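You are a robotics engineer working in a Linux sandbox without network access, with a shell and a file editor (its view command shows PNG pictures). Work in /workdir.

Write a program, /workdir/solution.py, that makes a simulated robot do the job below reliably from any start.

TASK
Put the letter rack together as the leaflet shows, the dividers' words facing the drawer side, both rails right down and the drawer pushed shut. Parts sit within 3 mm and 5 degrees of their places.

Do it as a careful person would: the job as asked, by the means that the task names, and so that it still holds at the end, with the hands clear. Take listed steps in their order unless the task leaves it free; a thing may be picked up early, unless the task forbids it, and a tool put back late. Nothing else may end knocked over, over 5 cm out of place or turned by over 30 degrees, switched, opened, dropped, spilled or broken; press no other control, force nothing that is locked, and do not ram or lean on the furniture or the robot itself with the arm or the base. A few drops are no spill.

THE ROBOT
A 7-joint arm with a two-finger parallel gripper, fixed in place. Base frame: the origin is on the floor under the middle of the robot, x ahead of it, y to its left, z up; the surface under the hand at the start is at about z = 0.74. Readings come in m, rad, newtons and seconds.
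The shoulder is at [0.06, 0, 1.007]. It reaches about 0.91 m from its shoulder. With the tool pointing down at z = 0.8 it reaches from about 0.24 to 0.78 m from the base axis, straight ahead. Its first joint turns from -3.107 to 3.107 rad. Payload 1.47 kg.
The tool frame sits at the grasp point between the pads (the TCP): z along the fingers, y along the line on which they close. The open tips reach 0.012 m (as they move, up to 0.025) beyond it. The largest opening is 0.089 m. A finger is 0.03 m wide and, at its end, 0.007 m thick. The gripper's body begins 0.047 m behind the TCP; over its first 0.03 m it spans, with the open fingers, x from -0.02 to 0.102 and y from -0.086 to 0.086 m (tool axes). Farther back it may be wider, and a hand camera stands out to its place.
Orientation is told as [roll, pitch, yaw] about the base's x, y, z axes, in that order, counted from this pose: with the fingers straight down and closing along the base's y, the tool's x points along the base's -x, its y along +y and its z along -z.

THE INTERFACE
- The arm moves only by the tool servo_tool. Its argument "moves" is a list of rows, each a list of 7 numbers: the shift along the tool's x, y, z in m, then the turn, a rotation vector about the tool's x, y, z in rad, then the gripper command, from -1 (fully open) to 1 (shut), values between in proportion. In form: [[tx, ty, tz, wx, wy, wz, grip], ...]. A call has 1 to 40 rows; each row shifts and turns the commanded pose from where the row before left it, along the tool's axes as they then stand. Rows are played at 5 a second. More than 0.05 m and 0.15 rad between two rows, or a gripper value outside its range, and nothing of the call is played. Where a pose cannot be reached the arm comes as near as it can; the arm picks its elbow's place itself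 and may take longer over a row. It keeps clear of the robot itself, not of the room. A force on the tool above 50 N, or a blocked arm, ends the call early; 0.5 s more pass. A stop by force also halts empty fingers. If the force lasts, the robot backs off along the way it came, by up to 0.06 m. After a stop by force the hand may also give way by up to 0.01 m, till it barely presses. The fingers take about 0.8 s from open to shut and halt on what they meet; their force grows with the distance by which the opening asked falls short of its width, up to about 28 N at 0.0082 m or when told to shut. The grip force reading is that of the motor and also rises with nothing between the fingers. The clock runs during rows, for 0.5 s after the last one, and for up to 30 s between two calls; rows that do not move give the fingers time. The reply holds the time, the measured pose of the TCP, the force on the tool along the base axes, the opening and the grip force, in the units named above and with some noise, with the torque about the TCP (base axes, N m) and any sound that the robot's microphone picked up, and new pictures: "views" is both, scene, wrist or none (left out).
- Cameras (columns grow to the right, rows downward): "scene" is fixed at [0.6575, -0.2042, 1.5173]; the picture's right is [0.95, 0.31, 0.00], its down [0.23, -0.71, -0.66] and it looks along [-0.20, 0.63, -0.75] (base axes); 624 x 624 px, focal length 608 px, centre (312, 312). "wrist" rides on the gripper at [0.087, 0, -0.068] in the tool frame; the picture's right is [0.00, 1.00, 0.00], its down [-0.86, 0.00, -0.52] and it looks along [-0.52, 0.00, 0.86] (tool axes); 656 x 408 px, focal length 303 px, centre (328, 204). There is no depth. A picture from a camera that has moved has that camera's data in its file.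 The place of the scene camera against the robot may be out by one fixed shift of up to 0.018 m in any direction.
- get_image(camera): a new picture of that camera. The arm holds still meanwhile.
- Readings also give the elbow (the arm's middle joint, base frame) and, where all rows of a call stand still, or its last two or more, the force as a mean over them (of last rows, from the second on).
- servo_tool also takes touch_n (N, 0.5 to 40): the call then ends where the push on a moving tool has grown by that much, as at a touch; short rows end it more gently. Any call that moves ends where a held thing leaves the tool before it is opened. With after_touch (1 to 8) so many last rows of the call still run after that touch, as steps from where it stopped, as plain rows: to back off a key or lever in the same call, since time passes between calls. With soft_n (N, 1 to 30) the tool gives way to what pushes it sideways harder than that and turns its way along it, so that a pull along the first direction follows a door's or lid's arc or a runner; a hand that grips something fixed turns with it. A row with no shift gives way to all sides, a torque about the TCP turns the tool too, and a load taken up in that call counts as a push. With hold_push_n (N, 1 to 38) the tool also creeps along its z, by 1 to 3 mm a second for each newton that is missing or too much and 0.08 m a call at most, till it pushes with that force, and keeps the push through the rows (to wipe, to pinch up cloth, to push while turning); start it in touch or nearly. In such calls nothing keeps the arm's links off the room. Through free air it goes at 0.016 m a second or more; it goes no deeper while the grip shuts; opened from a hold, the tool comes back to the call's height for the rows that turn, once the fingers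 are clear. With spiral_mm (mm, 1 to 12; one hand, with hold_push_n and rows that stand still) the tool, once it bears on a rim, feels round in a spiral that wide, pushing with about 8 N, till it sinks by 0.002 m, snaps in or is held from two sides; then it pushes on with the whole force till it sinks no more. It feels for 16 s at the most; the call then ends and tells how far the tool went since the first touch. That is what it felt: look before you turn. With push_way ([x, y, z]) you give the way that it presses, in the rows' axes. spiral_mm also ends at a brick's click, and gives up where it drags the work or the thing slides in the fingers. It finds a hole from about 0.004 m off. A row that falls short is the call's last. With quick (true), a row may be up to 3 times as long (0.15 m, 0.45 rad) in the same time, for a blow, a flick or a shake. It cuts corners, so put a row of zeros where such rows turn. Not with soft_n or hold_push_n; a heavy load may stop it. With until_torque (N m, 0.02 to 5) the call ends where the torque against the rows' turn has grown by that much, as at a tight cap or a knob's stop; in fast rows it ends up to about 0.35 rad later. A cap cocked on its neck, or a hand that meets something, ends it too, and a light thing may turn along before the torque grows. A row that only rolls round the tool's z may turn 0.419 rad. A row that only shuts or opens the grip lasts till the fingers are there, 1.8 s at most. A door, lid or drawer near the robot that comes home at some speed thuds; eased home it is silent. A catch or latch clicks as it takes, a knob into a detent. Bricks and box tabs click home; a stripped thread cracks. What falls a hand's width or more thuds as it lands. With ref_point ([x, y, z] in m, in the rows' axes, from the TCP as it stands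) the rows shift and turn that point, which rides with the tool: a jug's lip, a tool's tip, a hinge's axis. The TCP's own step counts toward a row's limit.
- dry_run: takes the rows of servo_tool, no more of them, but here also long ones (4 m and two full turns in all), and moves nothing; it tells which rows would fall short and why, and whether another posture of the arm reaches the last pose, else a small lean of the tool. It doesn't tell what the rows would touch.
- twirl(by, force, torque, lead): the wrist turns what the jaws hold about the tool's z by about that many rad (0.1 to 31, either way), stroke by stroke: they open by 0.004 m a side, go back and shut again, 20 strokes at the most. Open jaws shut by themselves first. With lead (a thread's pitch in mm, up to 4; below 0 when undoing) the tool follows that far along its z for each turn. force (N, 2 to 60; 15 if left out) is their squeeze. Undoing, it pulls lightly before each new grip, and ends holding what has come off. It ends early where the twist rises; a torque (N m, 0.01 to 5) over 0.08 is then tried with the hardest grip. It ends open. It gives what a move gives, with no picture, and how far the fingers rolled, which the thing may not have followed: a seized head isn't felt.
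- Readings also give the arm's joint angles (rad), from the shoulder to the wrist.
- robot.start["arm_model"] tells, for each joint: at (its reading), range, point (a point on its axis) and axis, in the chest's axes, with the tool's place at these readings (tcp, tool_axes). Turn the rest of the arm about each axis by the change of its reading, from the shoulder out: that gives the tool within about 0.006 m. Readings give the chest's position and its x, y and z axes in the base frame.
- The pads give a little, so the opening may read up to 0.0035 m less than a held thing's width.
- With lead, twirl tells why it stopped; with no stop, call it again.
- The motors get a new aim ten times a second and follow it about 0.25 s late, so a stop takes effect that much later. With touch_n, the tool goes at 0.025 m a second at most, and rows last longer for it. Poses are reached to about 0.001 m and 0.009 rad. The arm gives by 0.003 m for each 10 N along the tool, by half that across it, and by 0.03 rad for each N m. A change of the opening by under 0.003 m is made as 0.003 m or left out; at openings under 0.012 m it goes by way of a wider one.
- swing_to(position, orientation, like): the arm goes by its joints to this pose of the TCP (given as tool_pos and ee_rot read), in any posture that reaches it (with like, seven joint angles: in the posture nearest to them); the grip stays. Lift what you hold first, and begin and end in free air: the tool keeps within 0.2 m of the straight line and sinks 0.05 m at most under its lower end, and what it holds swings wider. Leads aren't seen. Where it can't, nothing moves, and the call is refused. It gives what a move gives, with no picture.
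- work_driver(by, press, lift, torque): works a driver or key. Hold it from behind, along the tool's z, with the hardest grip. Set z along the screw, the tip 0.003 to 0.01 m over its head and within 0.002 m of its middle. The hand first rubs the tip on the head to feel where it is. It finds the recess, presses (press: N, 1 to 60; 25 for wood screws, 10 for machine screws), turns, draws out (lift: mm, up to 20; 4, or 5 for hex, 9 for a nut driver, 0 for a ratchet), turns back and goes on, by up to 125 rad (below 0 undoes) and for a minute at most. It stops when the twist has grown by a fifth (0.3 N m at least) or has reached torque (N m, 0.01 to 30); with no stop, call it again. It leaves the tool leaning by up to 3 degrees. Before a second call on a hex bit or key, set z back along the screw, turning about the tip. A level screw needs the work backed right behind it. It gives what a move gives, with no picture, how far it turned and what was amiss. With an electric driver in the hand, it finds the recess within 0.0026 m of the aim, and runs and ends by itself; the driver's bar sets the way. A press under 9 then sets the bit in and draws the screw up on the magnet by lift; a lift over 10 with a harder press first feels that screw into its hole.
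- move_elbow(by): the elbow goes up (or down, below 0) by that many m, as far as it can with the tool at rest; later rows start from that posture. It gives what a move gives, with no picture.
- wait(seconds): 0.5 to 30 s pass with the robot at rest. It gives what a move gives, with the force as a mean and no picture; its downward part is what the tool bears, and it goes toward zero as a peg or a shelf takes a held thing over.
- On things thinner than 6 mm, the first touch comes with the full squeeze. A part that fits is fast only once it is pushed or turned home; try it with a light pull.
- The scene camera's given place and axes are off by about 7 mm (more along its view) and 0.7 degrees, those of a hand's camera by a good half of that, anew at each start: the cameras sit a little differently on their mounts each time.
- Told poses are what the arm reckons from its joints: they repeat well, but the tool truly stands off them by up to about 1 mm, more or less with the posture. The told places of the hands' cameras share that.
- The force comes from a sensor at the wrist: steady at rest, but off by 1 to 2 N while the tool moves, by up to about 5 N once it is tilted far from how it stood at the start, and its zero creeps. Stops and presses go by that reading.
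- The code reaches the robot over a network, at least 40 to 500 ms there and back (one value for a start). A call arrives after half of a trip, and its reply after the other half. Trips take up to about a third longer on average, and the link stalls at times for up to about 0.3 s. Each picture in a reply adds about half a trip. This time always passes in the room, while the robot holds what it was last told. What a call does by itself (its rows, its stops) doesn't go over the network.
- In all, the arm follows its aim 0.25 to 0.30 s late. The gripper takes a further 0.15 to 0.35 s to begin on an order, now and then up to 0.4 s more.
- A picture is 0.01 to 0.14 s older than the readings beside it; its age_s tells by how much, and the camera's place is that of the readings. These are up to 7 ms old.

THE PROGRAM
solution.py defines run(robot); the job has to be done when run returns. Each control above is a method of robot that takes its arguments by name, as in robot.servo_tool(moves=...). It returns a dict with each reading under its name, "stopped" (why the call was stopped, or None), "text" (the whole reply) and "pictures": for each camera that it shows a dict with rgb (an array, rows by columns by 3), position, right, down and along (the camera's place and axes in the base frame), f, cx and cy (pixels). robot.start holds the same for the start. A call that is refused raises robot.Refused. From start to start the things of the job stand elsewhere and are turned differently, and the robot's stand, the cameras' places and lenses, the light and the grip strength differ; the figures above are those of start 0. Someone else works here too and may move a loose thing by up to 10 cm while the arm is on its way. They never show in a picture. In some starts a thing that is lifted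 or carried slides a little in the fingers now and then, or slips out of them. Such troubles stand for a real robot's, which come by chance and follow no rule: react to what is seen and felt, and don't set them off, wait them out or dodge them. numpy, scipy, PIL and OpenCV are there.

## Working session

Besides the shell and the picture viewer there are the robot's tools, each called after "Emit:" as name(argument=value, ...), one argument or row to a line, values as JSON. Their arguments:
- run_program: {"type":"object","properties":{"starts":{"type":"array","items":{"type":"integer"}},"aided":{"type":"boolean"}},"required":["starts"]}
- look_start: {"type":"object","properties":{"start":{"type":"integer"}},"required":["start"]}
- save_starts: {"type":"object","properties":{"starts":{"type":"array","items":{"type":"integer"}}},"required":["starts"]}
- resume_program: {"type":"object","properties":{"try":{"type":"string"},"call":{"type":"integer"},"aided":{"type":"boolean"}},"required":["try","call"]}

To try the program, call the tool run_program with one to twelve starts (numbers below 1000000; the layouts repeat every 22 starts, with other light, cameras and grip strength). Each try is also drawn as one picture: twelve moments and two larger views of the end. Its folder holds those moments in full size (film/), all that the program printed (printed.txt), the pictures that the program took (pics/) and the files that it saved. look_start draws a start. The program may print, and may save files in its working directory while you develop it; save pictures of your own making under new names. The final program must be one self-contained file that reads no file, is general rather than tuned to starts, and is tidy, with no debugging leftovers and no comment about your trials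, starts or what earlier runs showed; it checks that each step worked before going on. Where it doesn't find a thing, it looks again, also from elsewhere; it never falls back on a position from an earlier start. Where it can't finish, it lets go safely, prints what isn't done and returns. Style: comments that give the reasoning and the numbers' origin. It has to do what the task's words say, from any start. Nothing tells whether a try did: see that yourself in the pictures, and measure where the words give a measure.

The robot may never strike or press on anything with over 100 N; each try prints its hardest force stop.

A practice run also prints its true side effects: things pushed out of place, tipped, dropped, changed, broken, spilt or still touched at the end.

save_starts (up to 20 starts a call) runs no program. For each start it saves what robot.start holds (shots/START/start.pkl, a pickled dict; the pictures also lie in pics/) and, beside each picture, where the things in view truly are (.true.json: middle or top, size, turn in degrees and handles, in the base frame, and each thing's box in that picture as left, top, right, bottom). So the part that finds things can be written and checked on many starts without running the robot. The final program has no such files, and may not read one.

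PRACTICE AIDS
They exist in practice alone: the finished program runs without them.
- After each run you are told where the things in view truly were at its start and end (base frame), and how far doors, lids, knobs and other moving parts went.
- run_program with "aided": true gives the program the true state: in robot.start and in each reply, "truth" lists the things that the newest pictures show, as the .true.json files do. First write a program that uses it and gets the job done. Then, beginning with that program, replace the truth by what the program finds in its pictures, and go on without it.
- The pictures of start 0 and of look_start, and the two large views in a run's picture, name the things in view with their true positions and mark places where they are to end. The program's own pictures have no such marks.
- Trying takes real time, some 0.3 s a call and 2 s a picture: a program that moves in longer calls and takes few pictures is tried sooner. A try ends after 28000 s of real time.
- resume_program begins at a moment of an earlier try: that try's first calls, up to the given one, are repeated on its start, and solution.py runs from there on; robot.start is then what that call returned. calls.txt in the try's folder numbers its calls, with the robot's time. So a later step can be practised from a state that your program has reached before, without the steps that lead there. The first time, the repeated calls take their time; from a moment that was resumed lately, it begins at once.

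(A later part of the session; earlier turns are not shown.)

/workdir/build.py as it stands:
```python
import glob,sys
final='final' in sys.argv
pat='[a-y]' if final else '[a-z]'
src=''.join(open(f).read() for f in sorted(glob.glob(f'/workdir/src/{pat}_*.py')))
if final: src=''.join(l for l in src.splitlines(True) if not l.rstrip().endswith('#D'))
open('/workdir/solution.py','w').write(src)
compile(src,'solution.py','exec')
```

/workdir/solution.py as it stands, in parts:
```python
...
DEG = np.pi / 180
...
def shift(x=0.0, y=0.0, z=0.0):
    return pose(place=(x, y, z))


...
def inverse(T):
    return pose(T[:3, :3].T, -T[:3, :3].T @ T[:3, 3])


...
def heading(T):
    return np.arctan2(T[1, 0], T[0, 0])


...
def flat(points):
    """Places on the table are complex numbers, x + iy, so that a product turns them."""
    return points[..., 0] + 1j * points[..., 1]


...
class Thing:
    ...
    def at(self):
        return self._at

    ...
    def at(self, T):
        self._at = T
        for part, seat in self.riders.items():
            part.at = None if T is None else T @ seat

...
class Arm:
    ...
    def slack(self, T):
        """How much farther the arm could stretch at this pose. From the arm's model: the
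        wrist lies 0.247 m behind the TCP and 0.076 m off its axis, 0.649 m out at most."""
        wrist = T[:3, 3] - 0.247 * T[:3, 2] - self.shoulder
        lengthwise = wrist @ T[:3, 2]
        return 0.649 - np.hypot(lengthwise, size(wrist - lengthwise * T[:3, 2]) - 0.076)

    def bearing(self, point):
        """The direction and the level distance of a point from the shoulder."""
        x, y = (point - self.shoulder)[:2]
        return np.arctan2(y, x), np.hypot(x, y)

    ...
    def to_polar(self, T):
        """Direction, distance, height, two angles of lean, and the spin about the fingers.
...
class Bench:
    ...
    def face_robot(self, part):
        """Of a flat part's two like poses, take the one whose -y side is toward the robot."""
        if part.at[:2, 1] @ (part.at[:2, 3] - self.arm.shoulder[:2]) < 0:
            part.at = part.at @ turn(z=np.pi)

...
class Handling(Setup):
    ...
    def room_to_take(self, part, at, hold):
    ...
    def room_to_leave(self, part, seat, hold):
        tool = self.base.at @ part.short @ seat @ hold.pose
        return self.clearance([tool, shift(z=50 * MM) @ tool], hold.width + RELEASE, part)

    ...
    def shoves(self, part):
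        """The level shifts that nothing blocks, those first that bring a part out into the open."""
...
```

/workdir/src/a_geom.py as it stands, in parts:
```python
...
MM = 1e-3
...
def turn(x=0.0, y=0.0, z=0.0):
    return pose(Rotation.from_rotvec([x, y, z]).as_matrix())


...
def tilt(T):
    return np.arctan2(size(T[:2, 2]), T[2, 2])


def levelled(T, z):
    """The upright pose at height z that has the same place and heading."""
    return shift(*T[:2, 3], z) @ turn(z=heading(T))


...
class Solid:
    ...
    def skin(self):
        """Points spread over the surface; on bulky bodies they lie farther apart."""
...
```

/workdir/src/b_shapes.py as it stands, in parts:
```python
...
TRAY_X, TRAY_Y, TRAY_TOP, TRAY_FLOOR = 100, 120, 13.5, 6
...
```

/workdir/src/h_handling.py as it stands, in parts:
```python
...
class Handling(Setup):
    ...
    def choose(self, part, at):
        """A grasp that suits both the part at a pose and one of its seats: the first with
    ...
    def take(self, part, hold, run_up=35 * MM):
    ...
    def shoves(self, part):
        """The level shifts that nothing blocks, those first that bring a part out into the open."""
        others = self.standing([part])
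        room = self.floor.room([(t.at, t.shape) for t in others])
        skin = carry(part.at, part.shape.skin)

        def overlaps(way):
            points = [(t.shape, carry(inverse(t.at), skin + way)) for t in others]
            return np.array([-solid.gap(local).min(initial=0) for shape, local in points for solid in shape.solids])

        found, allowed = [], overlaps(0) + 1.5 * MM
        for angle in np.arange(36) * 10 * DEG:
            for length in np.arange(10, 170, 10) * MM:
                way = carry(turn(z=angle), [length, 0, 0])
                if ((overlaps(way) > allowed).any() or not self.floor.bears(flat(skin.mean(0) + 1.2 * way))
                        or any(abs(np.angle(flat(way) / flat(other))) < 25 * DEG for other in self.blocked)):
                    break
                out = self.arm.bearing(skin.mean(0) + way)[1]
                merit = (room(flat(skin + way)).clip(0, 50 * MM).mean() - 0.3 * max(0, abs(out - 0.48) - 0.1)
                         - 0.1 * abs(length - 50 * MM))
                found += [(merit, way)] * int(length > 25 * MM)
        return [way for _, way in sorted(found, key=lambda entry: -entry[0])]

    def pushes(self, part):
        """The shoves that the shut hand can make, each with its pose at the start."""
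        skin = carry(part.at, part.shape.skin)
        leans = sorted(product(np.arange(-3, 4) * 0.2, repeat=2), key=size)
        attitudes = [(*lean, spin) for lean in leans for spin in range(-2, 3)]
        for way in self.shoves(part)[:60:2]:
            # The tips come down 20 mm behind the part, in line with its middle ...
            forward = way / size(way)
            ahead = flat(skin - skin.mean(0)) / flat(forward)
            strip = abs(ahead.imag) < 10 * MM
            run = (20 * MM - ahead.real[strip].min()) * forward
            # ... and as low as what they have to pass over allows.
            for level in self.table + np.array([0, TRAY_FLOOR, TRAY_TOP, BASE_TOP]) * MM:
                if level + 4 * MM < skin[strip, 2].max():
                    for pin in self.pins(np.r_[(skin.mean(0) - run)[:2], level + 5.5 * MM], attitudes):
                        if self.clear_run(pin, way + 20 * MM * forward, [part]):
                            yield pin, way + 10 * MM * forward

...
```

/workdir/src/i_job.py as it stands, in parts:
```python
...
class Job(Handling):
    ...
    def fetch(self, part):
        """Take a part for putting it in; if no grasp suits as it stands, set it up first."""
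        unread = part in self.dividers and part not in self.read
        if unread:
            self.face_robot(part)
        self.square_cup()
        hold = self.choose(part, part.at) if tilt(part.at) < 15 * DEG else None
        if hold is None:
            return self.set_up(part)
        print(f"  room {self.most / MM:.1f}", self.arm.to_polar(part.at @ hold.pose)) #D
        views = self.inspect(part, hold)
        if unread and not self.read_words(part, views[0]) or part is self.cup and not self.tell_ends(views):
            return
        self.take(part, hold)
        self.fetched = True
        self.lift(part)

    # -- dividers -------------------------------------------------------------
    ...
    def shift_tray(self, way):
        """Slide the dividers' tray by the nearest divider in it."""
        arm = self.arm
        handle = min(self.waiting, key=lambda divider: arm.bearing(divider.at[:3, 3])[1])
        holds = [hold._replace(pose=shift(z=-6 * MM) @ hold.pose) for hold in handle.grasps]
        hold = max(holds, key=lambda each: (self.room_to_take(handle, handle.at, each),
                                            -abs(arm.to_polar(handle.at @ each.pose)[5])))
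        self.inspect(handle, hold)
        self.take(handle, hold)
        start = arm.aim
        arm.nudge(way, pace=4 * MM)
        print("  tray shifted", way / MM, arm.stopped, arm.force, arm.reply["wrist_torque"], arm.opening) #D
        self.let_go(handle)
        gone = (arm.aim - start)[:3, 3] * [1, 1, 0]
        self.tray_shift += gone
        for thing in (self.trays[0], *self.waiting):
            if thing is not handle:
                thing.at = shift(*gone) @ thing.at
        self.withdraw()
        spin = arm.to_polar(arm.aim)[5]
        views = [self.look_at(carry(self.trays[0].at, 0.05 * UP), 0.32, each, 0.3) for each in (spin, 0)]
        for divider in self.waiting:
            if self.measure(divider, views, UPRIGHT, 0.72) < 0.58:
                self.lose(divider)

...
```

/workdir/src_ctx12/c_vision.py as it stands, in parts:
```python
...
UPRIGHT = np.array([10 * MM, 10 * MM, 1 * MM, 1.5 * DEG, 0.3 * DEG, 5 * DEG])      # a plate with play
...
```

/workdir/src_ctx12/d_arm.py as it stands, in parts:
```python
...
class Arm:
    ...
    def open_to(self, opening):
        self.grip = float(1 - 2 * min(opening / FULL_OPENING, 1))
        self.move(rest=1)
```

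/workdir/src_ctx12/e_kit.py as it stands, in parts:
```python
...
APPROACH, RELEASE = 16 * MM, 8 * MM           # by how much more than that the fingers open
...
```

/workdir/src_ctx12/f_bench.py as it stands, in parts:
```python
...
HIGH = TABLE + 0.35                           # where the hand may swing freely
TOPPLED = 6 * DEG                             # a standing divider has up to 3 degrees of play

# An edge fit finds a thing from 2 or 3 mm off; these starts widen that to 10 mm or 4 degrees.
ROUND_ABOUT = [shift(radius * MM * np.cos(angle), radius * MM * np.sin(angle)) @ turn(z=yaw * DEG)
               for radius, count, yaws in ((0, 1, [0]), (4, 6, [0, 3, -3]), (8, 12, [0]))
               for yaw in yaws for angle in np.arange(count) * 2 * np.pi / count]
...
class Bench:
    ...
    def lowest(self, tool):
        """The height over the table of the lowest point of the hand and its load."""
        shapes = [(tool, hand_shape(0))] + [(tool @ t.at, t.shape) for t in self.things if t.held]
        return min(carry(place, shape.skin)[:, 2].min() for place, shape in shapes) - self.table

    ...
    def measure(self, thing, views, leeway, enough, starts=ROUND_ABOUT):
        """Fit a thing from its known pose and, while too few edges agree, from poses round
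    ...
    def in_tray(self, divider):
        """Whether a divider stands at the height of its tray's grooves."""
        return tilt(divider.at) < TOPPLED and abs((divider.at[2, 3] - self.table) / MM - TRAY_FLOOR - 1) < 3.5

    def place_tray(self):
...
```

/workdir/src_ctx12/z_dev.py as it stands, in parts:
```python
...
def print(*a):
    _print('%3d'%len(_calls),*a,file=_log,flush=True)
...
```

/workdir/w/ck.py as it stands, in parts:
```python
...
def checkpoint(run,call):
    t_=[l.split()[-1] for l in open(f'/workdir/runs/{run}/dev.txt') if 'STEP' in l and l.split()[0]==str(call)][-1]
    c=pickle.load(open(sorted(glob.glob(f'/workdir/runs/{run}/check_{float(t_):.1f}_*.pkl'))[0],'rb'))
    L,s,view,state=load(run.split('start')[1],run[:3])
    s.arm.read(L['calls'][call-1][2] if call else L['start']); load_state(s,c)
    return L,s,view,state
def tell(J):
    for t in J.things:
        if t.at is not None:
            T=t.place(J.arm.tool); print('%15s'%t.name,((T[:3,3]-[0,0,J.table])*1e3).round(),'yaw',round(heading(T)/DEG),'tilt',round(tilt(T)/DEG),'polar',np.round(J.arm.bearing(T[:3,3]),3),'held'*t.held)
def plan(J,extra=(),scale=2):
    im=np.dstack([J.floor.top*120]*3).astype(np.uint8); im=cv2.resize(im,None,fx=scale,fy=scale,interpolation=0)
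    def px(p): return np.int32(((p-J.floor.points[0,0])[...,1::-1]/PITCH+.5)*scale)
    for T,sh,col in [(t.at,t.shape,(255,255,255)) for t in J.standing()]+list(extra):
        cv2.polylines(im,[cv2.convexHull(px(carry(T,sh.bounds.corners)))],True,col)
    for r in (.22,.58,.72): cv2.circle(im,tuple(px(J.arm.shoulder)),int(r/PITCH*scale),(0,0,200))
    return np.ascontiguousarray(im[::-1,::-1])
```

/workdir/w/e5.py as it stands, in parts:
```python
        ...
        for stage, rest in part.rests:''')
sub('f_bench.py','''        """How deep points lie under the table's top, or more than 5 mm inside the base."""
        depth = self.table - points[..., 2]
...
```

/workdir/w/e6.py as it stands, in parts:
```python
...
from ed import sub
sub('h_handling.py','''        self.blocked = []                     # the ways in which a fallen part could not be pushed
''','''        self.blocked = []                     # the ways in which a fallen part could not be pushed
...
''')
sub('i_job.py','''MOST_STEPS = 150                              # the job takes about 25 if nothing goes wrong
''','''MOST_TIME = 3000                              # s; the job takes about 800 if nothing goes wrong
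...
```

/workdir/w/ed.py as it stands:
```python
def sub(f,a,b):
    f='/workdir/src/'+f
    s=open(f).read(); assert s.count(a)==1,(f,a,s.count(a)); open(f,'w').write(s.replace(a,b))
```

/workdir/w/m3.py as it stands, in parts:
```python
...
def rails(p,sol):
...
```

```bash
cd /workdir && awk '$1>=60 && $1<=200' runs/049_start139/dev.txt | cut -c1-190 | head -120; ls runs/049_start139/pics | sed -n 20,50p | tr '\n' ' '
```

```text
 60     sight 0.94 sag 0.0
 60     measure base 0.98 (1: 0.98) [ 0.225  0.158  0.73  -0.044 -0.015 -0.074]
 64   down [ 0.645  0.286  0.829 -0.188  0.082 -0.152] True [-0.05 -0.01  0.77]
 66   at the end [-0.669  0.126  1.107 -0.192  0.483 -0.094] True [ 1.55  0.69 -0.23]
 67   in [ 0.852  0.133  1.348 -0.212 -0.132  0.072] 0.7727245371315083 False [2.45 1.29 5.07]
 70     measure base 0.98 (1: 0.98) [-0.338  0.37   0.649  0.028 -0.007  0.018]
 70   CHECK blue divider 0.96 [ 0.092 -0.233  0.355 -0.016  0.07   0.019]
 70 STEP shift_tray [-0.014 -0.023  0.   ] t 190.9
 74     measure yellow divider 0.82 (1: 0.82) [ 0.651  0.051  0.679 -0.077  0.045 -0.03 ]
 78     measure yellow divider 0.89 (1: 0.89) [-0.059 -0.217  0.146 -0.098  0.047 -0.028]
 80   took yellow divider: opening 6.1 [-0.17 -0.14  0.49] [ 0.472  0.411  0.415 -0.086  0.216  0.034]
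 81   tray shifted [-13.869 -23.497   0.   ] None [0.7 2.1 0.7] [0.15, -0.1, 0.06] 0.0061
 90     measure green divider 0.49 (39: 0.18) [ 2.033 -8.796 -0.061  0.439 -0.044  0.012]
 90   LOSE green divider  [414.518 601.336   7.909]
 90     measure yellow divider 0.83 (1: 0.83) [ 1.524 -1.693 -0.951  0.268 -0.163 -0.032]
 90     measure red divider 0.54 (39: 0.40) [ 2.055 -2.062  0.799 -5.107  0.014 -0.069]
 90   LOSE red divider  [336.001 514.669   8.655]
 90 STEP find green divider t 225.2
100   confirm green divider: [0.66 0.64 0.63 0.6 ] 0.80 0.81
100   found green divider [-4.404 -4.908  0.01 ] 7.91892416349238 9.724051816565744
100 STEP find red divider t 250.5
110   confirm red divider: [0.51 0.42 0.41 0.37] 0.70 0.73
110   found red divider [0.403 1.684 4.382] 13.036956943475397 9.786188214254132
110 STEP fetch green divider t 273.6
110   push out [  37.622 -103.366    0.   ] 47.499999999999986 [ 1.12   0.738  0.815 -0.403 -0.195 -2.013]
118   pushed [  7.305 -19.306  -0.766] stopped in row 3: the force on the tool changed by as much as was asked; the commanded pose now lies on the row's line, as far along as the tool got [ 
118   LOSE green divider  [413.767 586.774   7.919]
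118 Mishap: the hand could not get at the green divider
120 STEP find green divider t 322.3
131   confirm green divider: [0.52 0.51 0.35 0.27] 0.63 0.83
131   found green divider [ 1.722  8.263 -0.023] 7.896333891205254 9.724489789140293
131 STEP review t 342.9
142     measure base 0.93 (1: 0.93) [ 0.295  0.094 -0.327  0.054  0.14  -0.074]
142     measure green divider 0.79 (1: 0.79) [-0.126  0.389  1.367 -0.121  0.061  0.064]
142     measure yellow divider 0.82 (1: 0.82) [-1.705 -0.77  -0.157 -0.014 -0.081 -0.668]
142     measure red divider 0.94 (1: 0.94) [ 2.947  1.069 -4.173 -0.047 -1.374 -0.707]
142     measure first rail 0.89 (1: 0.89) [-0.357 -0.536  0.389  0.015  0.041 -0.022]
142     measure second rail 0.91 (1: 0.91) [-0.128 -0.513  0.171 -0.     0.024  0.077]
142     measure drawer 0.86 (1: 0.86) [ 1.428  0.077 -0.055 -0.005 -0.008  0.266]
142     measure pen cup 0.84 (1: 0.84) [-0.493 -0.303  0.    -0.001 -0.003 -0.127]
142     measure fittings tray 0.85 (1: 0.85) [ 0.686  0.037  0.075 -0.017 -0.005  0.01 ]
142 STEP fetch green divider t 372.6
142   room 4.0 [ 1.038  0.675  0.862 -0.036 -0.164  1.356]
146     measure green divider 0.85 (1: 0.85) [-0.856  0.115  0.201  0.187 -0.064  0.034]
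150     measure green divider 0.89 (1: 0.89) [-0.087 -0.144 -0.187 -0.04   0.    -0.033]
150   words 0.341 seen 1.00 side -1.0
152   took green divider: opening 6.1 [-0.02 -0.1   0.81] [ 0.38  -0.528  0.282 -0.161 -0.05  -0.028]
153 STEP put_divider green divider t 395.4
156     sight 0.92 sag 0.0
156     measure base 0.96 (1: 0.96) [-0.377 -0.123  0.46  -0.011  0.012  0.017]
158     sight 0.93 sag 0.0
158     measure base 0.97 (1: 0.97) [ 0.068 -0.043  0.952 -0.018  0.136 -0.023]
161   down [ 0.805 -0.305  0.91  -0.054 -0.035 -0.108] True [-0.42  0.    0.62]
163   at the end [-0.765 -0.136  1.024 -0.055  0.194 -0.108] True [ 1.68  0.8  -0.48]
164   in [ 0.14  -0.845  1.174 -0.158  0.094 -0.109] 0.860743690788146 False [2.48 1.3  3.82]
167     measure base 0.94 (1: 0.94) [-0.371 -0.28   0.635  0.014  0.105 -0.025]
167   CHECK green divider 0.94 [-0.256 -0.315  0.531 -0.006  0.081 -0.055]
167 STEP fetch yellow divider t 434.7
167   room 3.7 [ 1.098  0.532  0.842 -0.002 -0.     1.295]
171     measure yellow divider 0.82 (1: 0.82) [-0.715 -0.692  0.296 -0.09  -0.003  0.047]
175     measure yellow divider 0.88 (1: 0.88) [-0.062  0.152  0.079 -0.035 -0.007  0.002]
175   words 0.403 seen 1.00 side -1.0
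177   took yellow divider: opening 6.1 [ 0.06 -0.07  0.57] [ 0.27  -0.688 -0.009 -0.09   0.096 -0.021]
178 STEP put_divider yellow divider t 455.3
181     sight 0.81 sag 0.0
181     measure base 0.96 (1: 0.96) [ 0.103  0.139  1.307 -0.003  0.168  0.014]
182 Mishap: the yellow divider was stopped on its way down
184 STEP set_down yellow divider t 482.5
184   set down at [0.55  0.038 0.739] 0.0 [ 0.076  0.491  0.834  0.009 -0.002 -0.076]
189   set down [-1.214  0.139 20.686 -0.048 -0.083  0.342] [0.07 0.12 0.16]
192   took yellow divider: opening 6.1 [-0.09 -0.16  0.5 ] [ 0.2   -0.099  0.115 -0.    -0.    -0.   ]
193 STEP put_divider yellow divider t 517.8
196     sight 0.79 sag 0.0
196     measure base 0.96 (1: 0.96) [-0.005 -0.064  1.117  0.016  0.125 -0.016]
198     sight 0.78 sag 0.0
198     measure base 0.94 (1: 0.94) [-0.036  0.07   1.114  0.058  0.165  0.053]
061_wrist.png 066_wrist.json 066_wrist.png 069_wrist.json 069_wrist.png 077_wrist.json 077_wrist.png 079_wrist.json 079_wrist.png 091_wrist.json 091_wrist.png 096_wrist.json 096_wrist.png 100_wrist.json 100_wrist.png 110_wrist.json 110_wrist.png 114_wrist.json 114_wrist.png 119_wrist.json 119_wrist.png 122_wrist.json 122_wrist.png 126_wrist.json 126_wrist.png 130_wrist.json 130_wrist.png 134_wrist.json 134_wrist.png 137_wrist.json 137_wrist.png 
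```

```bash
cd /workdir && grep -H "found .* divider" runs/0[2-4]*_start*/dev.txt | awk '{t=$NF; h=$(NF-1); if (t>4 && t<16 && h<16) print}' | sed -E 's/([0-9]\.[0-9]{2})[0-9]+/\1/g' | cut -c1-140 | head -30; echo; grep -h "tray shifted" runs/03[89]_start*/dev.txt runs/04[09]_start*/dev.txt | wc -l; for f in runs/03[89]_start*/dev.txt runs/04[09]_start*/dev.txt; do grep -A6 "tray shifted" $f | grep "LOSE" | sed "s|^|$f |"; done; cat runs/049_start139/calls.txt | sed -n 100,112p
```

```text
runs/021_start27/dev.txt: 46   found green divider [-3.51  -4.80  0.57] 8.17 9.80
runs/024_start22/dev.txt:185   found green divider [  1.28   3.49  -93.11] 8.22 9.70
runs/024_start23/dev.txt: 70   found green divider [ 5.71 -2.05 -0.07] 8.23 9.90
runs/049_start139/dev.txt:100   found green divider [-4.40 -4.90  0.01 ] 7.91 9.72
runs/049_start139/dev.txt:110   found red divider [0.40 1.68 4.38] 13.03 9.78
runs/049_start139/dev.txt:131   found green divider [ 1.72  8.26 -0.02] 7.89 9.72

52
runs/040_start129/dev.txt  78   LOSE red divider  [323.991 516.783   7.965]
runs/049_start139/dev.txt  90   LOSE green divider  [414.518 601.336   7.909]
runs/049_start139/dev.txt  90   LOSE red divider  [336.001 514.669   8.655]
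runs/049_start153/dev.txt  88   LOSE red divider  [325.229 518.149   7.412]
100 250.5 s servo_tool
101 260.1 s servo_tool
102 260.3 s dry_run
103 261.9 s servo_tool
104 263.0 s servo_tool
105 263.3 s dry_run
106 267.2 s servo_tool
107 268.4 s servo_tool
108 268.7 s dry_run
109 272.6 s servo_tool
110 273.6 s servo_tool
111 303.4 s servo_tool
112 303.6 s dry_run
```

View /workdir/runs/049_start139/pics/114_wrist.png

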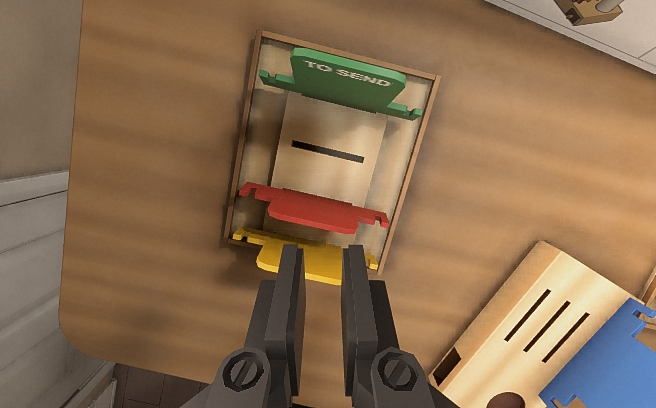

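```bash
cd /workdir/w && cat ctx.py | head -30; cat > t58.py <<'EOF'
from ck import *
L,J,view,state=checkpoint('049_start139',110); tell(J)
p=J.dividers[1]; print([t.name for t in J.waiting])
J.face_robot(p)
for h in p.grasps:
    T=p.at@h.pose
    print(J.arm.to_polar(T),'slack',J.arm.slack(T),J.arm.slack(T@shift(z=-.032)),J.arm.slack(shift(z=.02)@T),'take',J.room_to_take(p,p.at,h),'leave',J.room_to_leave(p,p.seats[0],h))
ims=[]
for run,c,k in (('047_start23',112,0),('047_start32',328,1),('047_start23',57,0),('047_start32',226,1)):
    try: L,J,view,state=checkpoint(run,c)
    except Exception as e:
        c=[int(l.split()[0]) for l in open(f'/workdir/runs/{run}/dev.txt') if 'STEP fetch' in l and int(l.split()[0])<=c][-1]
        L,J,view,state=checkpoint(run,c)
    p=J.rails[k]; print(run,c,p.name); 
    tr=J.trays[1]; print(' in tray frame',(inverse(tr.at)@p.at).round(3)[:3].tolist(), J.arm.bearing(p.at[:3,3]))
    sh=J.shoves(p); print(' shoves',len(sh),sorted(set(round(np.angle(flat(w))/DEG) for w in sh)),'tray yaw',heading(tr.at)/DEG)
    ims.append(plan(J,scale=3)[150:650,150:650])
cv2.imwrite('o.png',np.vstack([np.hstack(ims[:2]),np.hstack(ims[2:])]))
EOF
cd /workdir && python build.py && cd w && python t58.py; cd .. && cp w/final_v1.py solution.py
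```

```text
from lib import *
np.set_printoptions(linewidth=200,suppress=True,precision=3)
def load(start,run=None):
    d=sorted(glob.glob(f'/workdir/runs/{run or "*"}_start{start}'))[-1]
    L=pickle.load(open(d+'/log.pkl','rb'))
    class R: start=L['start']
    if 'arm_model' not in R.start or 'scene' not in (R.start.get('pictures') or {}):
        st=pickle.load(open('/workdir/shots/0/start.pkl','rb')); R.start={**st,**R.start,'pictures':st['pictures']}
    J=Job(R); J.wood=L['wood']; J.eyes.lens=L.get('lens',J.eyes.lens)
    def view(c):
        r=L['calls'][c-1][2]; v=View(r['pictures']['wrist'],toolpose(r),r['opening']).balance(L['wood']); v.call=c; return v
    def state(c,k=0,when='before'):
        f=[f for f in L['fits'] if f['call']==c][k]
        J.eyes.mount=f['mount'].copy()
        J.seats.clear()
        for t in J.things: t.at,t.held=f[when][t.name]
        J.seats.update({t:f['seats'][t.name] for t in J.things if t.name in f.get('seats',{})})
        J.table=J.base.at[2,3] if J.base.at is not None else TABLE
        return f
    return L,J,view,state
def save(*ims):
    H=max(i.shape[0] for i in ims); W=max(i.shape[1] for i in ims)
    ims=[np.pad(i,((0,H-i.shape[0]),(0,W-i.shape[1]),(0,0))) for i in ims]
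    n=max(1,1400//W)
    while len(ims)%n and len(ims)>n: ims.append(ims[0]*0)
    cv2.imwrite('/workdir/w/o.png',np.vstack([np.hstack(ims[k:k+n]) for k in range(0,len(ims),n)])[...,::-1])
           base [481. 217.   1.] yaw -150 tilt 0 polar [0.475 0.474] 
   blue divider [534. 195.  31.] yaw -150 tilt 0 polar [0.391 0.513] 
  green divider [410. 596.   8.] yaw -42 tilt 10 polar [1.04  0.692] 
 yellow divider [300. 474.   8.] yaw 138 tilt 0 polar [1.101 0.531] 
    red divider [336. 516.  13.] yaw -42 tilt 10 polar [1.079 0.586] 
     first rail [747. 186.   6.] yaw 47 tilt 0 polar [0.264 0.712] 
    second rail [711. 220.   7.] yaw 47 tilt 1 polar [0.326 0.687] 
         drawer [775. 106.   6.] yaw -44 tilt 0 polar [0.147 0.723] 
        pen cup [860. 197.   6.] yaw 14 tilt 0 polar [0.241 0.824] 
   divider tray [363. 541.   0.] yaw -42 tilt 0 polar [1.061 0.62 ] 
  fittings tray [772. 184.   0.] yaw -43 tilt 0 polar [0.252 0.735] 
['yellow divider']
[1.034 0.711 0.86  0.034 0.166 1.371] slack -0.036195324879622404 -0.04711162401830371 -0.039660278226084866 take -1.0 leave 0.0038000244693602884
[ 1.034  0.711  0.86   0.034  0.166 -1.771] slack -0.036195324879622404 -0.04711162401830371 -0.039660278226084866 take -1.0 leave -1.0
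047_start23 112 first rail
 in tray frame [[0.018, -0.043, -0.999, -0.103], [-1.0, -0.018, -0.017, -0.017], [-0.017, 0.999, -0.043, 0.004]] (np.float64(-0.28183998999763216), np.float64(0.638980374586274))
 shoves 251 [0, 10, 20, 30, 40, 50, 60, 70, 80, 90, 100, 110, 120, 130, 140, 150, 160, 170, 180] tray yaw -89.08996610760983
047_start32 328 second rail
 in tray frame [[0.005, -0.019, -1.0, -0.101], [1.0, -0.007, 0.005, -0.041], [-0.008, -1.0, 0.019, 0.003]] (np.float64(0.3704543505123384), np.float64(0.6293028711628829))
 shoves 239 [-170, -160, -150, -140, -130, -120, 10, 60, 70, 80, 90, 100, 110, 120, 130, 140, 150, 160, 170, 180] tray yaw -33.01202730466611
047_start23 57 first rail
 in tray frame [[0.0, -0.476, -0.88, -0.091], [-1.0, 0.001, -0.001, -0.014], [0.001, 0.88, -0.476, 0.022]] (np.float64(-0.2975777970536505), np.float64(0.6461177735022801))
 shoves 136 [-170, -150, -10, 0, 10, 20, 30, 40, 50, 60, 70, 80, 90, 100, 110, 120, 130, 140, 150, 160, 170, 180] tray yaw -89.16415814119925
047_start32 226 second rail
 in tray frame [[0.001, -0.521, -0.854, -0.09], [-1.0, -0.015, 0.008, -0.034], [-0.017, 0.854, -0.521, 0.023]] (np.float64(0.3628546681622825), np.float64(0.6413113948334449))
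 shoves 76 [-170, -160, -150, -140, -130, -120, 60, 70, 80, 90, 100, 110, 160, 170, 180] tray yaw -33.06598634708082
```

```bash
cd /workdir && cat > w/e8.py <<'EOF'
import sys; sys.path.insert(0,'/workdir/w')
from ed import sub
sub('f_bench.py','''TOPPLED = 6 * DEG                             # a standing divider has up to 3 degrees of play
''','''TOPPLED = 6 * DEG                             # a standing divider has up to 3 degrees of play ...
GROOVE_LEAN = 10 * DEG                        # ... but after a jolt it leans so far on its groove's rim
''')
sub('f_bench.py','''        return tilt(divider.at) < TOPPLED and abs((divider.at[2, 3] - self.table) / MM - TRAY_FLOOR - 1) < 3.5
''','''        height = (divider.at[2, 3] - self.table) / MM
        return tilt(divider.at) < GROOVE_LEAN + 2 * DEG and abs(height - TRAY_FLOOR - 1) < 3.5
''')
sub('i_job.py','''        hold = self.choose(part, part.at) if tilt(part.at) < 15 * DEG else None
''','''        leans = part in self.waiting and tilt(part.at) > TOPPLED
        stance = levelled(part.at, part.at[2, 3]) if leans else part.at
        hold = self.choose(part, stance) if tilt(stance) < 15 * DEG else None
''')
sub('i_job.py','''            return
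        self.take(part, hold)
        self.fetched = True
''','''            return
        if leans:
            # The upright hand reaches farther. It opens wide enough for the top, and stands it up as it shuts.
            self.arm.open_to(hold.width + APPROACH + 2 * part.shape.skin[:, 2].max() * np.sin(GROOVE_LEAN))
            part.at = levelled(part.at, part.at[2, 3])
        self.take(part, hold)
        self.fetched = True
''')
sub('i_job.py','''        for divider in self.waiting:
            if self.measure(divider, views, UPRIGHT, 0.72) < 0.58:
''','''        starts = [start @ turn(x=side * GROOVE_LEAN) for start in ROUND_ABOUT for side in (0, 1, -1)]
        for divider in self.waiting:
            if self.measure(divider, views, UPRIGHT, 0.72, starts) < 0.58:
''')
sub('h_handling.py','''                found += [(merit, way)] * int(length > 25 * MM)
        return [way for _, way in sorted(found, key=lambda entry: -entry[0])]
''','''                # Only a shove that does better than the shorter ones along its line counts.
                if length > 25 * MM and merit > best:
                    found.append((merit, way))
                    best = merit
        return [way for _, way in sorted(found, key=lambda entry: -entry[0])]
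''')
sub('h_handling.py','''        for angle in np.arange(36) * 10 * DEG:
            for length''','''        for angle in np.arange(36) * 10 * DEG:
            best = -np.inf
            for length''')
sub('h_handling.py','''self.shoves(part)[:60:2]:''','''self.shoves(part):''')
EOF
python w/e8.py && python build.py && cd w && cat > t59.py <<'EOF'
from ck import *
for run,c,k in (('047_start23',112,0),('047_start32',328,1),('047_start23',81,0),('047_start32',297,1),('047_start31',55,0),('047_start23',232,0)):
    c=[int(l.split()[0]) for l in open(f'/workdir/runs/{run}/dev.txt') if 'STEP fetch' in l and int(l.split()[0])<=c][-1]
    L,J,view,state=checkpoint(run,c)
    p=J.rails[k]; t0=time.time()
    n=len(J.shoves(p))
    got=[((w*1e3).round(),round(J.lowest(pin)*1e3),J.arm.to_polar(pin)) for pin,w in islice(J.pushes(p),1)]
    print(run,c,n,got,'tray yaw %.0f'%(heading(J.trays[1].at)/DEG),'%.1f s'%(time.time()-t0))
EOF
python t59.py
```

```text
047_start23 112 91 [(array([-89.,  16.,   0.]), 5, array([-0.233,  0.71 ,  0.784, -0.407, -0.595,  1.987]))] tray yaw -89 28.0 s
047_start32 328 75 [(array([-45., -54.,   0.]), 5, array([ 0.472,  0.696,  0.774, -0.604, -0.188, -1.02 ]))] tray yaw -33 41.9 s
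047_start23 81 117 [(array([-58.,  69.,   0.]), 19, array([-0.316,  0.683,  0.782,  0.   ,  0.   , -1.   ]))] tray yaw -89 4.5 s
047_start32 297 109 [(array([-79.,  14.,   0.]), 11, array([ 0.371,  0.658,  0.789, -0.608, -0.388,  1.98 ]))] tray yaw -33 3.4 sTraceback (most recent call last):
  File "/workdir/w/t59.py", line 4, in <module>
    L,J,view,state=checkpoint(run,c)
                   ~~~~~~~~~~^^^^^^^
  File "/workdir/w/ck.py", line 7, in checkpoint
    L,s,view,state=load(run.split('start')[1],run[:3])
                   ~~~~^^^^^^^^^^^^^^^^^^^^^^^^^^^^^^^
  File "/workdir/w/ctx.py", line 5, in load
    L=pickle.load(open(d+'/log.pkl','rb'))
                  ~~~~^^^^^^^^^^^^^^^^^^^
FileNotFoundError: [Errno 2] No such file or directory: '/workdir/runs/047_start31/log.pkl'
```

```bash
cd /workdir && cat w/drill_raildrop.py; cat w/state.py; grep "STEP" runs/047_start32/dev.txt | sed -n 14,26p;  grep "STEP" runs/047_start23/dev.txt | head -12
```

```text
_seed=int(os.getcwd().split('start')[-1].split('_')[0])
_rng=np.random.default_rng(_seed+1000)
_ns=Job.next_step
_state={'dropped':set(),'done':[]}
Job.cramped=lambda s: False
Job.next_part=property(lambda s: s.load or next((p for p in s.rails if p not in _state['done']),None))
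def _drop(s,p):
    _state['dropped'].add(p)
    a=s.arm
    g=shift(*_rng.uniform(-15,15,2)*MM,_rng.uniform(15,50)*MM)@a.aim@turn(*_rng.uniform(-0.1,0.1,3))
    a.feel(s.within_reach(g),force=8,pace=20*MM)
    a.open_to(s.width+5*MM); a.open_to(0)
    print('DROP',p.name)
    raise Trouble('the held thing left the tool')
def _park(s,p):
    print('DROP recovered',p.name)
    s.fetched=False; s.set_down(p); _state['done'].append(p)
def _n(s):
    action,*args=_ns(s)
    if action.__name__=='put_rail':
        p=args[0]
        return (_park if p in _state['dropped'] else _drop).__get__(s),p
    if action.__name__=='check_all': return setattr,s,'finished',True
    return (action,*args)
Job.next_step=_n
_KEYS='wood table ahead middle tray_shift unsure pulls width askew fetched refuge aside'.split()
def dump_state(s):
    return dict(job={k:getattr(s,k) for k in _KEYS},arm={k:getattr(s.arm,k) for k in('aim','grip','free_force','shoulder')},eyes={k:getattr(s.eyes,k) for k in('mount','lens')},floor=s.floor and (s.floor.points[0,0],np.packbits(s.floor.top),s.floor.top.shape),at={t.name:(t.at,t.held,t.last) for t in s.things},seats={t.name:v for t,v in s.seats.items()},waiting={t.name:v for t,v in s.waiting.items()},read=[t.name for t in s.read])
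def load_state(s,c):
    s.__dict__.update(c['job']); s.arm.__dict__.update(c['arm']); s.eyes.__dict__.update(c['eyes'])
    N={t.name:t for t in s.things}
    if isinstance(s.pulls,int): s.pulls=Counter()
    for t in s.things: t.at,t.held,t.last=c['at'][t.name]
    s.seats.update({N[k]:v for k,v in c['seats'].items()})
    if 'ov' in c:
        ov=[View(dict(rgb=a,f=f,cx=m[0]+.5,cy=m[1]+.5),T,0.089).balance(s.wood) for a,f,m,T in c['ov']]
        s.middle[2]=s.table
        if ov: s.floor=Floor(s.eyes,ov,s.middle)
        return
    s.waiting={N[k]:v for k,v in c['waiting'].items()}; s.read={N[k] for k in c['read']}
    if c['floor']:
        o,bits,sh=c['floor']; f=s.floor=Floor.__new__(Floor); f.eyes=s.eyes; line=np.arange(sh[0])*PITCH
        f.points=np.stack(np.meshgrid(line,line,[0.0],indexing="ij"),-1)[:,:,0]+o; f.top=np.unpackbits(bits)[:sh[0]*sh[1]].reshape(sh)>0
133 STEP set_down first rail t 319.2
144 STEP review t 342.1
155 STEP fetch first rail t 361.6
166 STEP _park first rail t 388.9
177 STEP review t 406.6
188 STEP fetch second rail t 424.0
199 STEP _drop second rail t 448.8
204 STEP find second rail t 456.4
215 STEP review t 474.3
226 STEP fetch second rail t 502.6
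238 STEP review t 536.3
249 STEP fetch second rail t 555.3
262 STEP review t 596.8
  0 STEP find_all t 0.0
 19 STEP place_tray t 41.7
 19 STEP fetch first rail t 41.7
 30 STEP _drop first rail t 79.5
 35 STEP find first rail t 88.6
 46 STEP review t 109.8
 57 STEP fetch first rail t 139.3
 70 STEP review t 187.3
 81 STEP fetch first rail t 209.4
 90 STEP find first rail t 242.4
101 STEP review t 266.2
112 STEP fetch first rail t 292.9
```

Emit:
resume_program(
  try="049_start139",
  call=70,
)

```text
start 139: the program ran to its end; ended at 981 s after 312 calls; force stops 0; side effects: none; picture: runs/050_start139/film.png
truly, at the start (base frame, m): letter rack base middle [0.595, 0.402, 0.761], turned 133.0 degrees; red divider middle [0.35, 0.534, 0.784], turned -42.0 degrees; yellow divider middle [0.313, 0.493, 0.794], turned -42.0 degrees; green divider middle [0.424, 0.616, 0.804], turned -42.0 degrees; blue divider middle [0.387, 0.575, 0.814], turned -42.0 degrees; notched rail middle [0.71, 0.219, 0.766], turned 47.0 degrees; notched rail middle [0.746, 0.185, 0.766], turned 47.0 degrees; pen cup middle [0.859, 0.196, 0.783], turned -43.0 degrees; stamp drawer middle [0.774, 0.105, 0.759], turned -43.0 degrees
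truly, at the end (base frame, m): letter rack base middle [0.481, 0.216, 0.761], turned -150.0 degrees; red divider middle [0.489, 0.272, 0.807], turned -150.0 degrees; yellow divider middle [0.504, 0.246, 0.817], turned -150.0 degrees; green divider middle [0.518, 0.22, 0.827], turned -150.0 degrees; blue divider middle [0.533, 0.194, 0.837], turned -150.0 degrees; notched rail middle [0.45, 0.198, 0.802], turned 120.0 degrees; notched rail middle [0.572, 0.268, 0.802], turned -60.0 degrees; pen cup middle [0.416, 0.156, 0.812], turned -25.0 degrees; stamp drawer middle [0.39, 0.203, 0.761], turned -150.0 degrees; fittings tray middle [0.771, 0.182, 0.749], turned -43.0 degrees
```

```bash
cd /workdir && head -62 runs/050_start139/dev.txt | cut -c1-170; grep "Mishap\|took\|found" runs/050_start139/dev.txt | cut -c1-150
```

```text
  0 resumed /workdir/runs/049_start139/check_190.9_5316.pkl 190.9 [ 0.099  0.008 -0.289  0.192 -0.066 -0.036]
  0 STEP shift_tray [-0.014 -0.023  0.   ] t 190.9
  4     measure yellow divider 0.84 (1: 0.84) [ 0.664  0.093  0.596 -0.069  0.     0.008]
  8     measure yellow divider 0.89 (1: 0.89) [ 0.057 -0.341  0.034 -0.075  0.062 -0.032]
 10   took yellow divider: opening 6.1 [-0.17 -0.1   0.38] [-0.109  0.33  -0.679 -0.06   0.301 -0.105]
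 11   tray shifted [-13.869 -23.497   0.   ] None [0.9 2.5 1.1] [0.13, -0.12, 0.05] 0.0061
 20     measure green divider 0.84 (16: 0.49) [ 1.711 -4.09  -0.051  0.225  0.063  0.247]
 20     measure yellow divider 0.85 (1: 0.85) [-0.798 -1.45  -0.43   0.13   0.018  0.082]
 20     measure red divider 0.81 (16: 0.50) [ 1.137 -3.885  0.176 -0.038  0.095  0.146]
 20 STEP fetch green divider t 225.0
 20   room 3.8 [1.039 0.694 0.862 0.001 0.004 1.372]
 24     measure green divider 0.83 (1: 0.83) [-0.275  0.01   0.155  0.099 -0.115 -0.031]
 28     measure green divider 0.89 (1: 0.89) [-0.082 -0.119  0.539  0.163 -0.091  0.035]
 28   words 0.334 seen 1.00 side -1.0
 30   took green divider: opening 6.1 [-0.09 -0.28  0.38] [ 0.071 -0.271  0.618  0.048  0.006 -0.19 ]
 31 STEP put_divider green divider t 246.0
 34     sight 0.89 sag 0.0
 34     measure base 0.96 (1: 0.96) [-0.122 -0.415  0.676 -0.086  0.099 -0.056]
 36     sight 0.91 sag 0.0
 36     measure base 0.97 (1: 0.97) [-0.33  -0.024  0.893 -0.059  0.24   0.06 ]
 39   down [ 0.305 -0.197  1.04   0.085 -0.12  -0.079] True [0.22 0.17 0.68]
 41   at the end [-0.273  0.135  1.796 -0.032  0.338 -0.079] True [1.12 0.57 0.48]
 42   in [ 0.654 -0.099  1.966 -0.188  0.066 -0.085] 1.036831637812985 False [2.52 2.37 4.48]
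 45     measure base 0.94 (1: 0.94) [0.361 0.111 0.737 0.033 0.167 0.033]
 45   CHECK green divider 0.94 [-0.051 -0.079  0.122  0.085 -0.005 -0.115]
 45 STEP fetch yellow divider t 286.2
 45   room 3.7 [ 1.099  0.531  0.842 -0.001  0.001  1.306]
 49     measure yellow divider 0.81 (1: 0.81) [-0.347  0.658  0.153  0.009 -0.116 -0.083]
 53     measure yellow divider 0.88 (1: 0.88) [ 0.024 -0.037  0.377  0.147 -0.02   0.077]
 53   words 0.395 seen 1.00 side -1.0
 55   took yellow divider: opening 6.1 [-0.07 -0.12  0.58] [ 0.511 -0.228 -0.18   0.025 -0.003  0.076]
 56 STEP put_divider yellow divider t 307.5
 59     sight 0.82 sag 0.0
 59     measure base 0.97 (1: 0.97) [-0.011  0.159  1.001 -0.026  0.065 -0.099]
 61     sight 0.84 sag 0.0
 61     measure base 0.91 (1: 0.91) [-0.244  0.05   1.145  0.011  0.142 -0.005]
 64   down [-0.497 -0.068  3.254  0.034  0.181 -0.077] True [-0.27 -0.21  0.86]
 66   at the end [-0.737 -0.176  4.176  0.153  0.353 -0.134] True [ 1.03  1.39 -0.04]
 67   in [ 0.148 -0.624  3.571 -0.07   0.024 -0.075] 3.2684462134234815 False [3.33 2.49 4.16]
 70     measure base 0.96 (1: 0.96) [ 0.034 -0.137  1.113  0.017  0.149 -0.012]
 70   CHECK yellow divider 0.95 [ 0.22  -0.164  0.44  -0.003 -0.2    0.152]
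 70 STEP fetch red divider t 348.1
 70   room 3.8 [ 1.076  0.586  0.822 -0.003  0.001  1.332]
 75     measure red divider 0.82 (1: 0.82) [-0.821  0.341  0.539  0.144  0.139  0.085]
 78     measure red divider 0.87 (1: 0.87) [ 0.094 -0.062 -0.227 -0.115 -0.042 -0.12 ]
 78   words 0.350 seen 1.00 side -1.0
 80   took red divider: opening 6.1 [-0.21 -0.01  0.49] [-0.365 -0.325  0.348 -0.111  0.221 -0.065]
 81 STEP put_divider red divider t 371.2
 84     sight 0.90 sag 0.0
 84     measure base 0.97 (1: 0.97) [ 0.148 -0.099  1.438 -0.067  0.136  0.073]
 86     sight 0.90 sag 0.0
 86     measure base 0.97 (1: 0.97) [-0.035 -0.198  1.74  -0.117  0.077 -0.003]
 93   down [-0.106  0.057 -0.11  -0.177  0.094  0.037] True [ 0.12 -0.46  0.59]
 95   at the end [-0.122  0.356  1.316 -0.177  0.209  0.037] True [ 1.32  0.44 -0.41]
 96   in [0.089 0.261 0.253 0.115 0.224 0.026] -0.10317032367634926 False [3.62 2.34 3.29]
 99     measure base 0.97 (1: 0.97) [-0.139  0.074  1.342 -0.067  0.109  0.03 ]
 99   CHECK red divider 0.93 [-0.243  0.147 -0.046 -0.003  0.018 -0.065]
 99 STEP fetch first rail t 410.7
 99   room 2.8 [ 0.237  0.681  0.795 -0.007 -0.004 -2.56 ]
105     measure first rail 0.95 (1: 0.95) [-0.874 -0.041  0.65   0.193 -0.226 -0.043]
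108     measure first rail 0.96 (1: 0.96) [-0.292  0.673  0.337  0.42   0.054 -0.17 ]
110   took first rail: opening 6.1 [-0.23 -0.16  0.42] [-0.008  0.521 -0.135  0.144 -0.117  0.061]
 10   took yellow divider: opening 6.1 [-0.17 -0.1   0.38] [-0.109  0.33  -0.679 -0.06   0.301 -0.105]
 30   took green divider: opening 6.1 [-0.09 -0.28  0.38] [ 0.071 -0.271  0.618  0.048  0.006 -0.19 ]
 55   took yellow divider: opening 6.1 [-0.07 -0.12  0.58] [ 0.511 -0.228 -0.18   0.025 -0.003  0.076]
 80   took red divider: opening 6.1 [-0.21 -0.01  0.49] [-0.365 -0.325  0.348 -0.111  0.221 -0.065]
110   took first rail: opening 6.1 [-0.23 -0.16  0.42] [-0.008  0.521 -0.135  0.144 -0.117  0.061]
141   took second rail: opening 6.1 [ 0.03 -0.19  1.05] [ 0.106 -0.116 -0.171 -0.06  -0.105  0.231]
144 Mishap: the hand was stopped on its way (stopped in row 1: the held thing left the tool; the commanded pose is now the measured one)
157   found second rail [ -3.841  -3.944 -41.495] 6.141684057689667 0.20960715235671
178   took second rail: opening 6.1 [-0.34 -0.2   0.81] [ 0.851 -0.386 -0.432  0.022 -0.017  0.047]
201 Mishap: the second rail does not find its way in
211   took second rail: opening 6.1 [ 0.01 -0.11  0.49] [ 0.101  0.174  0.11  -0.     0.     0.   ]
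246   took drawer: opening 50.2 [0.08 0.   1.32] [ 0.016 -0.655 -0.315 -0.304 -0.064 -0.106]
289   took pen cup: opening 47.1 [ 0.06 -0.18  2.61] [-0.668 -0.384  0.29  -0.046 -0.052  0.141]
```

Emit:
resume_program(
  try="049_start139",
  call=90,
)

```text
start 139: the program ran to its end; ended at 927 s after 250 calls; force stops 0; side effects: none; picture: runs/051_start139/film.png
truly, at the start (base frame, m): letter rack base middle [0.595, 0.402, 0.761], turned 133.0 degrees; red divider middle [0.35, 0.534, 0.784], turned -42.0 degrees; yellow divider middle [0.313, 0.493, 0.794], turned -42.0 degrees; green divider middle [0.424, 0.616, 0.804], turned -42.0 degrees; blue divider middle [0.387, 0.575, 0.814], turned -42.0 degrees; notched rail middle [0.71, 0.219, 0.766], turned 47.0 degrees; notched rail middle [0.746, 0.185, 0.766], turned 47.0 degrees; pen cup middle [0.859, 0.196, 0.783], turned -43.0 degrees; stamp drawer middle [0.774, 0.105, 0.759], turned -43.0 degrees
truly, at the end (base frame, m): letter rack base middle [0.481, 0.216, 0.761], turned -150.0 degrees; red divider middle [0.489, 0.272, 0.807], turned -150.0 degrees; yellow divider middle [0.504, 0.247, 0.817], turned -150.0 degrees; green divider middle [0.519, 0.221, 0.827], turned -150.0 degrees; blue divider middle [0.534, 0.195, 0.837], turned -150.0 degrees; notched rail middle [0.451, 0.198, 0.802], turned -60.0 degrees; notched rail middle [0.571, 0.269, 0.802], turned -60.0 degrees; pen cup middle [0.418, 0.156, 0.812], turned -44.0 degrees; stamp drawer middle [0.39, 0.203, 0.761], turned -150.0 degrees; fittings tray middle [0.771, 0.182, 0.749], turned -43.0 degrees
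```

```bash
cd /workdir && grep -v "sight\|measure base" runs/051_start139/dev.txt | head -60 | cut -c1-170; cp w/drill_raildrop.py w/drill.py; sed -i "s/_state={'dropped':set(),'done':\[\]}/_state={'dropped':set(),'done':[]}\n_wk=Job.work\ndef _wk2(s):\n    _state['dropped'].update(s.rails); _state['done'].append(s.rails[_seed==23]); _wk(s)\nJob.work=_wk2/" w/drill.py; head -10 w/drill.py
```

```text
  0 resumed /workdir/runs/050_start139/check_225.0_3542.pkl 225.0 [-0.336  0.63   0.596 -0.071  0.344 -0.139]
  0 STEP fetch green divider t 225.0
  0   room 3.8 [1.039 0.694 0.862 0.001 0.004 1.372]
  4     measure green divider 0.84 (1: 0.84) [ 0.657  0.467  0.58   0.239 -0.016 -0.323]
  8     measure green divider 0.89 (1: 0.89) [-0.152 -0.139  0.288  0.11  -0.105 -0.01 ]
  8   words 0.345 seen 1.00 side -1.0
 10   took green divider: opening 6.1 [-0.25 -0.28  0.6 ] [ 0.493  0.138 -0.511  0.136  0.209  0.275]
 11 STEP put_divider green divider t 242.8
 21   down [ 0.474  0.081  1.096 -0.199  0.112  0.025] True [-0.17  0.12  0.73]
 23   at the end [-0.508 -0.313  2.075 -0.257  0.398  0.026] True [ 1.83  1.12 -0.17]
 24   in [ 0.794  0.314  1.8    0.106  0.128 -0.093] 1.0409680969167834 False [3.33 2.42 6.13]
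 27   CHECK green divider 0.94 [-0.167  0.249  0.377  0.055  0.038 -0.113]
 27 STEP fetch yellow divider t 284.5
 27   room 4.1 [ 1.099  0.531  0.842 -0.001  0.001  1.306]
 31     measure yellow divider 0.82 (1: 0.82) [-0.123  0.783 -0.233 -0.003 -0.117 -0.206]
 35     measure yellow divider 0.89 (1: 0.89) [-0.002 -0.253  0.23   0.045 -0.067  0.028]
 35   words 0.392 seen 1.00 side -1.0
 37   took yellow divider: opening 6.1 [-0.18  0.05  0.57] [0.244 0.433 0.29  0.256 0.159 0.018]
 38 STEP put_divider yellow divider t 306.0
 48     left 0.0 push 2.8 slide [0. 0. 0.] [-0.69 -0.13  2.81]
 49     left 0.0 push 2.9 slide (0, 2, 0) [-0.91  1.4   2.86]
 50     left 0.0 push 2.8 slide (0, -2, 0) [ 0.41 -1.21  2.77]
 51     left 0.0 push 3.8 slide (0, 3.5, 0) [-1.94  1.65  3.84]
 52     left 0.0 push 3.7 slide (0, -3.5, 0) [-0.08 -2.18  3.73]
 53     left 0.0 push 3.8 slide (0, 5, 0) [-2.61  2.47  3.79]
 54     left 0.0 push 3.2 slide (0, -5, 0) [ 1.39 -2.47  3.24]
 54 Mishap: the yellow divider does not find its way in
 56 STEP set_down yellow divider t 360.8
 56   set down at [0.55  0.038 0.739] 0.0 [ 0.076  0.492  0.834  0.005 -0.003 -0.074]
 61   set down [ 0.204  0.185  6.973 -0.123 -0.159  0.047] [0.06 0.26 0.43]
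 64   took yellow divider: opening 6.1 [-0.38 -0.18  0.44] [-0.     0.099 -0.073 -0.    -0.    -0.   ]
 65 STEP put_divider yellow divider t 397.4
 74   down [ 0.621 -0.308 -1.019  0.031 -0.038 -0.199] True [-0.08 -0.48  0.58]
 76   at the end [ 0.059  0.034 -0.181 -0.083  0.42  -0.198] True [ 1.42  0.32 -0.32]
 77   in [ 0.646 -0.445 -0.671 -0.154 -0.023 -0.04 ] -1.0559329163356557 False [2.92 0.72 3.88]
 80   CHECK yellow divider 0.95 [ 0.272 -0.591  0.315 -0.038 -0.148 -0.065]
 80 STEP fetch red divider t 446.2
 80   room 3.5 [ 1.076  0.586  0.822 -0.003  0.001  1.332]
 85     measure red divider 0.82 (1: 0.82) [-0.539  0.466  0.265  0.172  0.032 -0.319]
 88     measure red divider 0.88 (1: 0.88) [ 0.313  0.227 -0.145 -0.022  0.042  0.012]
 88   words 0.383 seen 1.00 side -1.0
 90   took red divider: opening 6.1 [-0.13 -0.2   0.36] [ 0.111 -0.721 -0.044  0.126  0.014  0.064]
 91 STEP put_divider red divider t 468.7
 99   down [ 0.741 -0.017  0.017  0.09   0.124  0.047] True [-0.23 -0.2   0.35]
101   at the end [-0.398 -0.049  0.012  0.033  0.01   0.047] True [0.07 0.1  0.05]
102   in [ 0.242  0.156  0.06   0.102 -0.262  0.054] -0.047725673883336484 False [2.17 1.4  3.45]
105   CHECK red divider 0.93 [-0.159  0.119 -0.008  0.162  0.048  0.061]
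105 STEP fetch first rail t 504.6
105   room 2.9 [ 0.237  0.681  0.795 -0.007 -0.004 -2.56 ]
111     measure first rail 0.93 (1: 0.93) [-1.503  0.318  1.143 -0.034 -0.15  -0.04 ]
114     measure first rail 0.96 (1: 0.96) [-0.056  0.188  0.192  0.275  0.036 -0.173]
116   took first rail: opening 6.1 [-0.13 -0.16  0.54] [-0.549 -0.183 -0.95   0.056 -0.004 -0.054]
117 STEP put_rail first rail t 532.5
130   in [ 0.237 -0.267 -0.157 -0.015 -0.007 -0.16 ] None [0.04 0.22 0.04]
134   pressed -1.1702074657957973 False [-0.16 -0.28  4.54]
136   CHECK first rail 0.93 [-0.13   0.268 -0.05  -0.102 -0.113 -0.057]
136 STEP fetch second rail t 585.5
136   room 2.9 [ 0.298  0.651  0.795  0.075 -0.158  0.52 ]
142     measure second rail 0.93 (1: 0.93) [ 0.11  -0.362  0.145  0.417 -0.017  0.051]
145     measure second rail 0.96 (1: 0.96) [ 0.067  0.272  0.412 -0.082 -0.011 -0.02 ]
_seed=int(os.getcwd().split('start')[-1].split('_')[0])
_rng=np.random.default_rng(_seed+1000)
_ns=Job.next_step
_state={'dropped':set(),'done':[]}
_wk=Job.work
def _wk2(s):
    _state['dropped'].update(s.rails); _state['done'].append(s.rails[_seed==23]); _wk(s)
Job.work=_wk2
Job.cramped=lambda s: False
Job.next_part=property(lambda s: s.load or next((p for p in s.rails if p not in _state['done']),None))
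```

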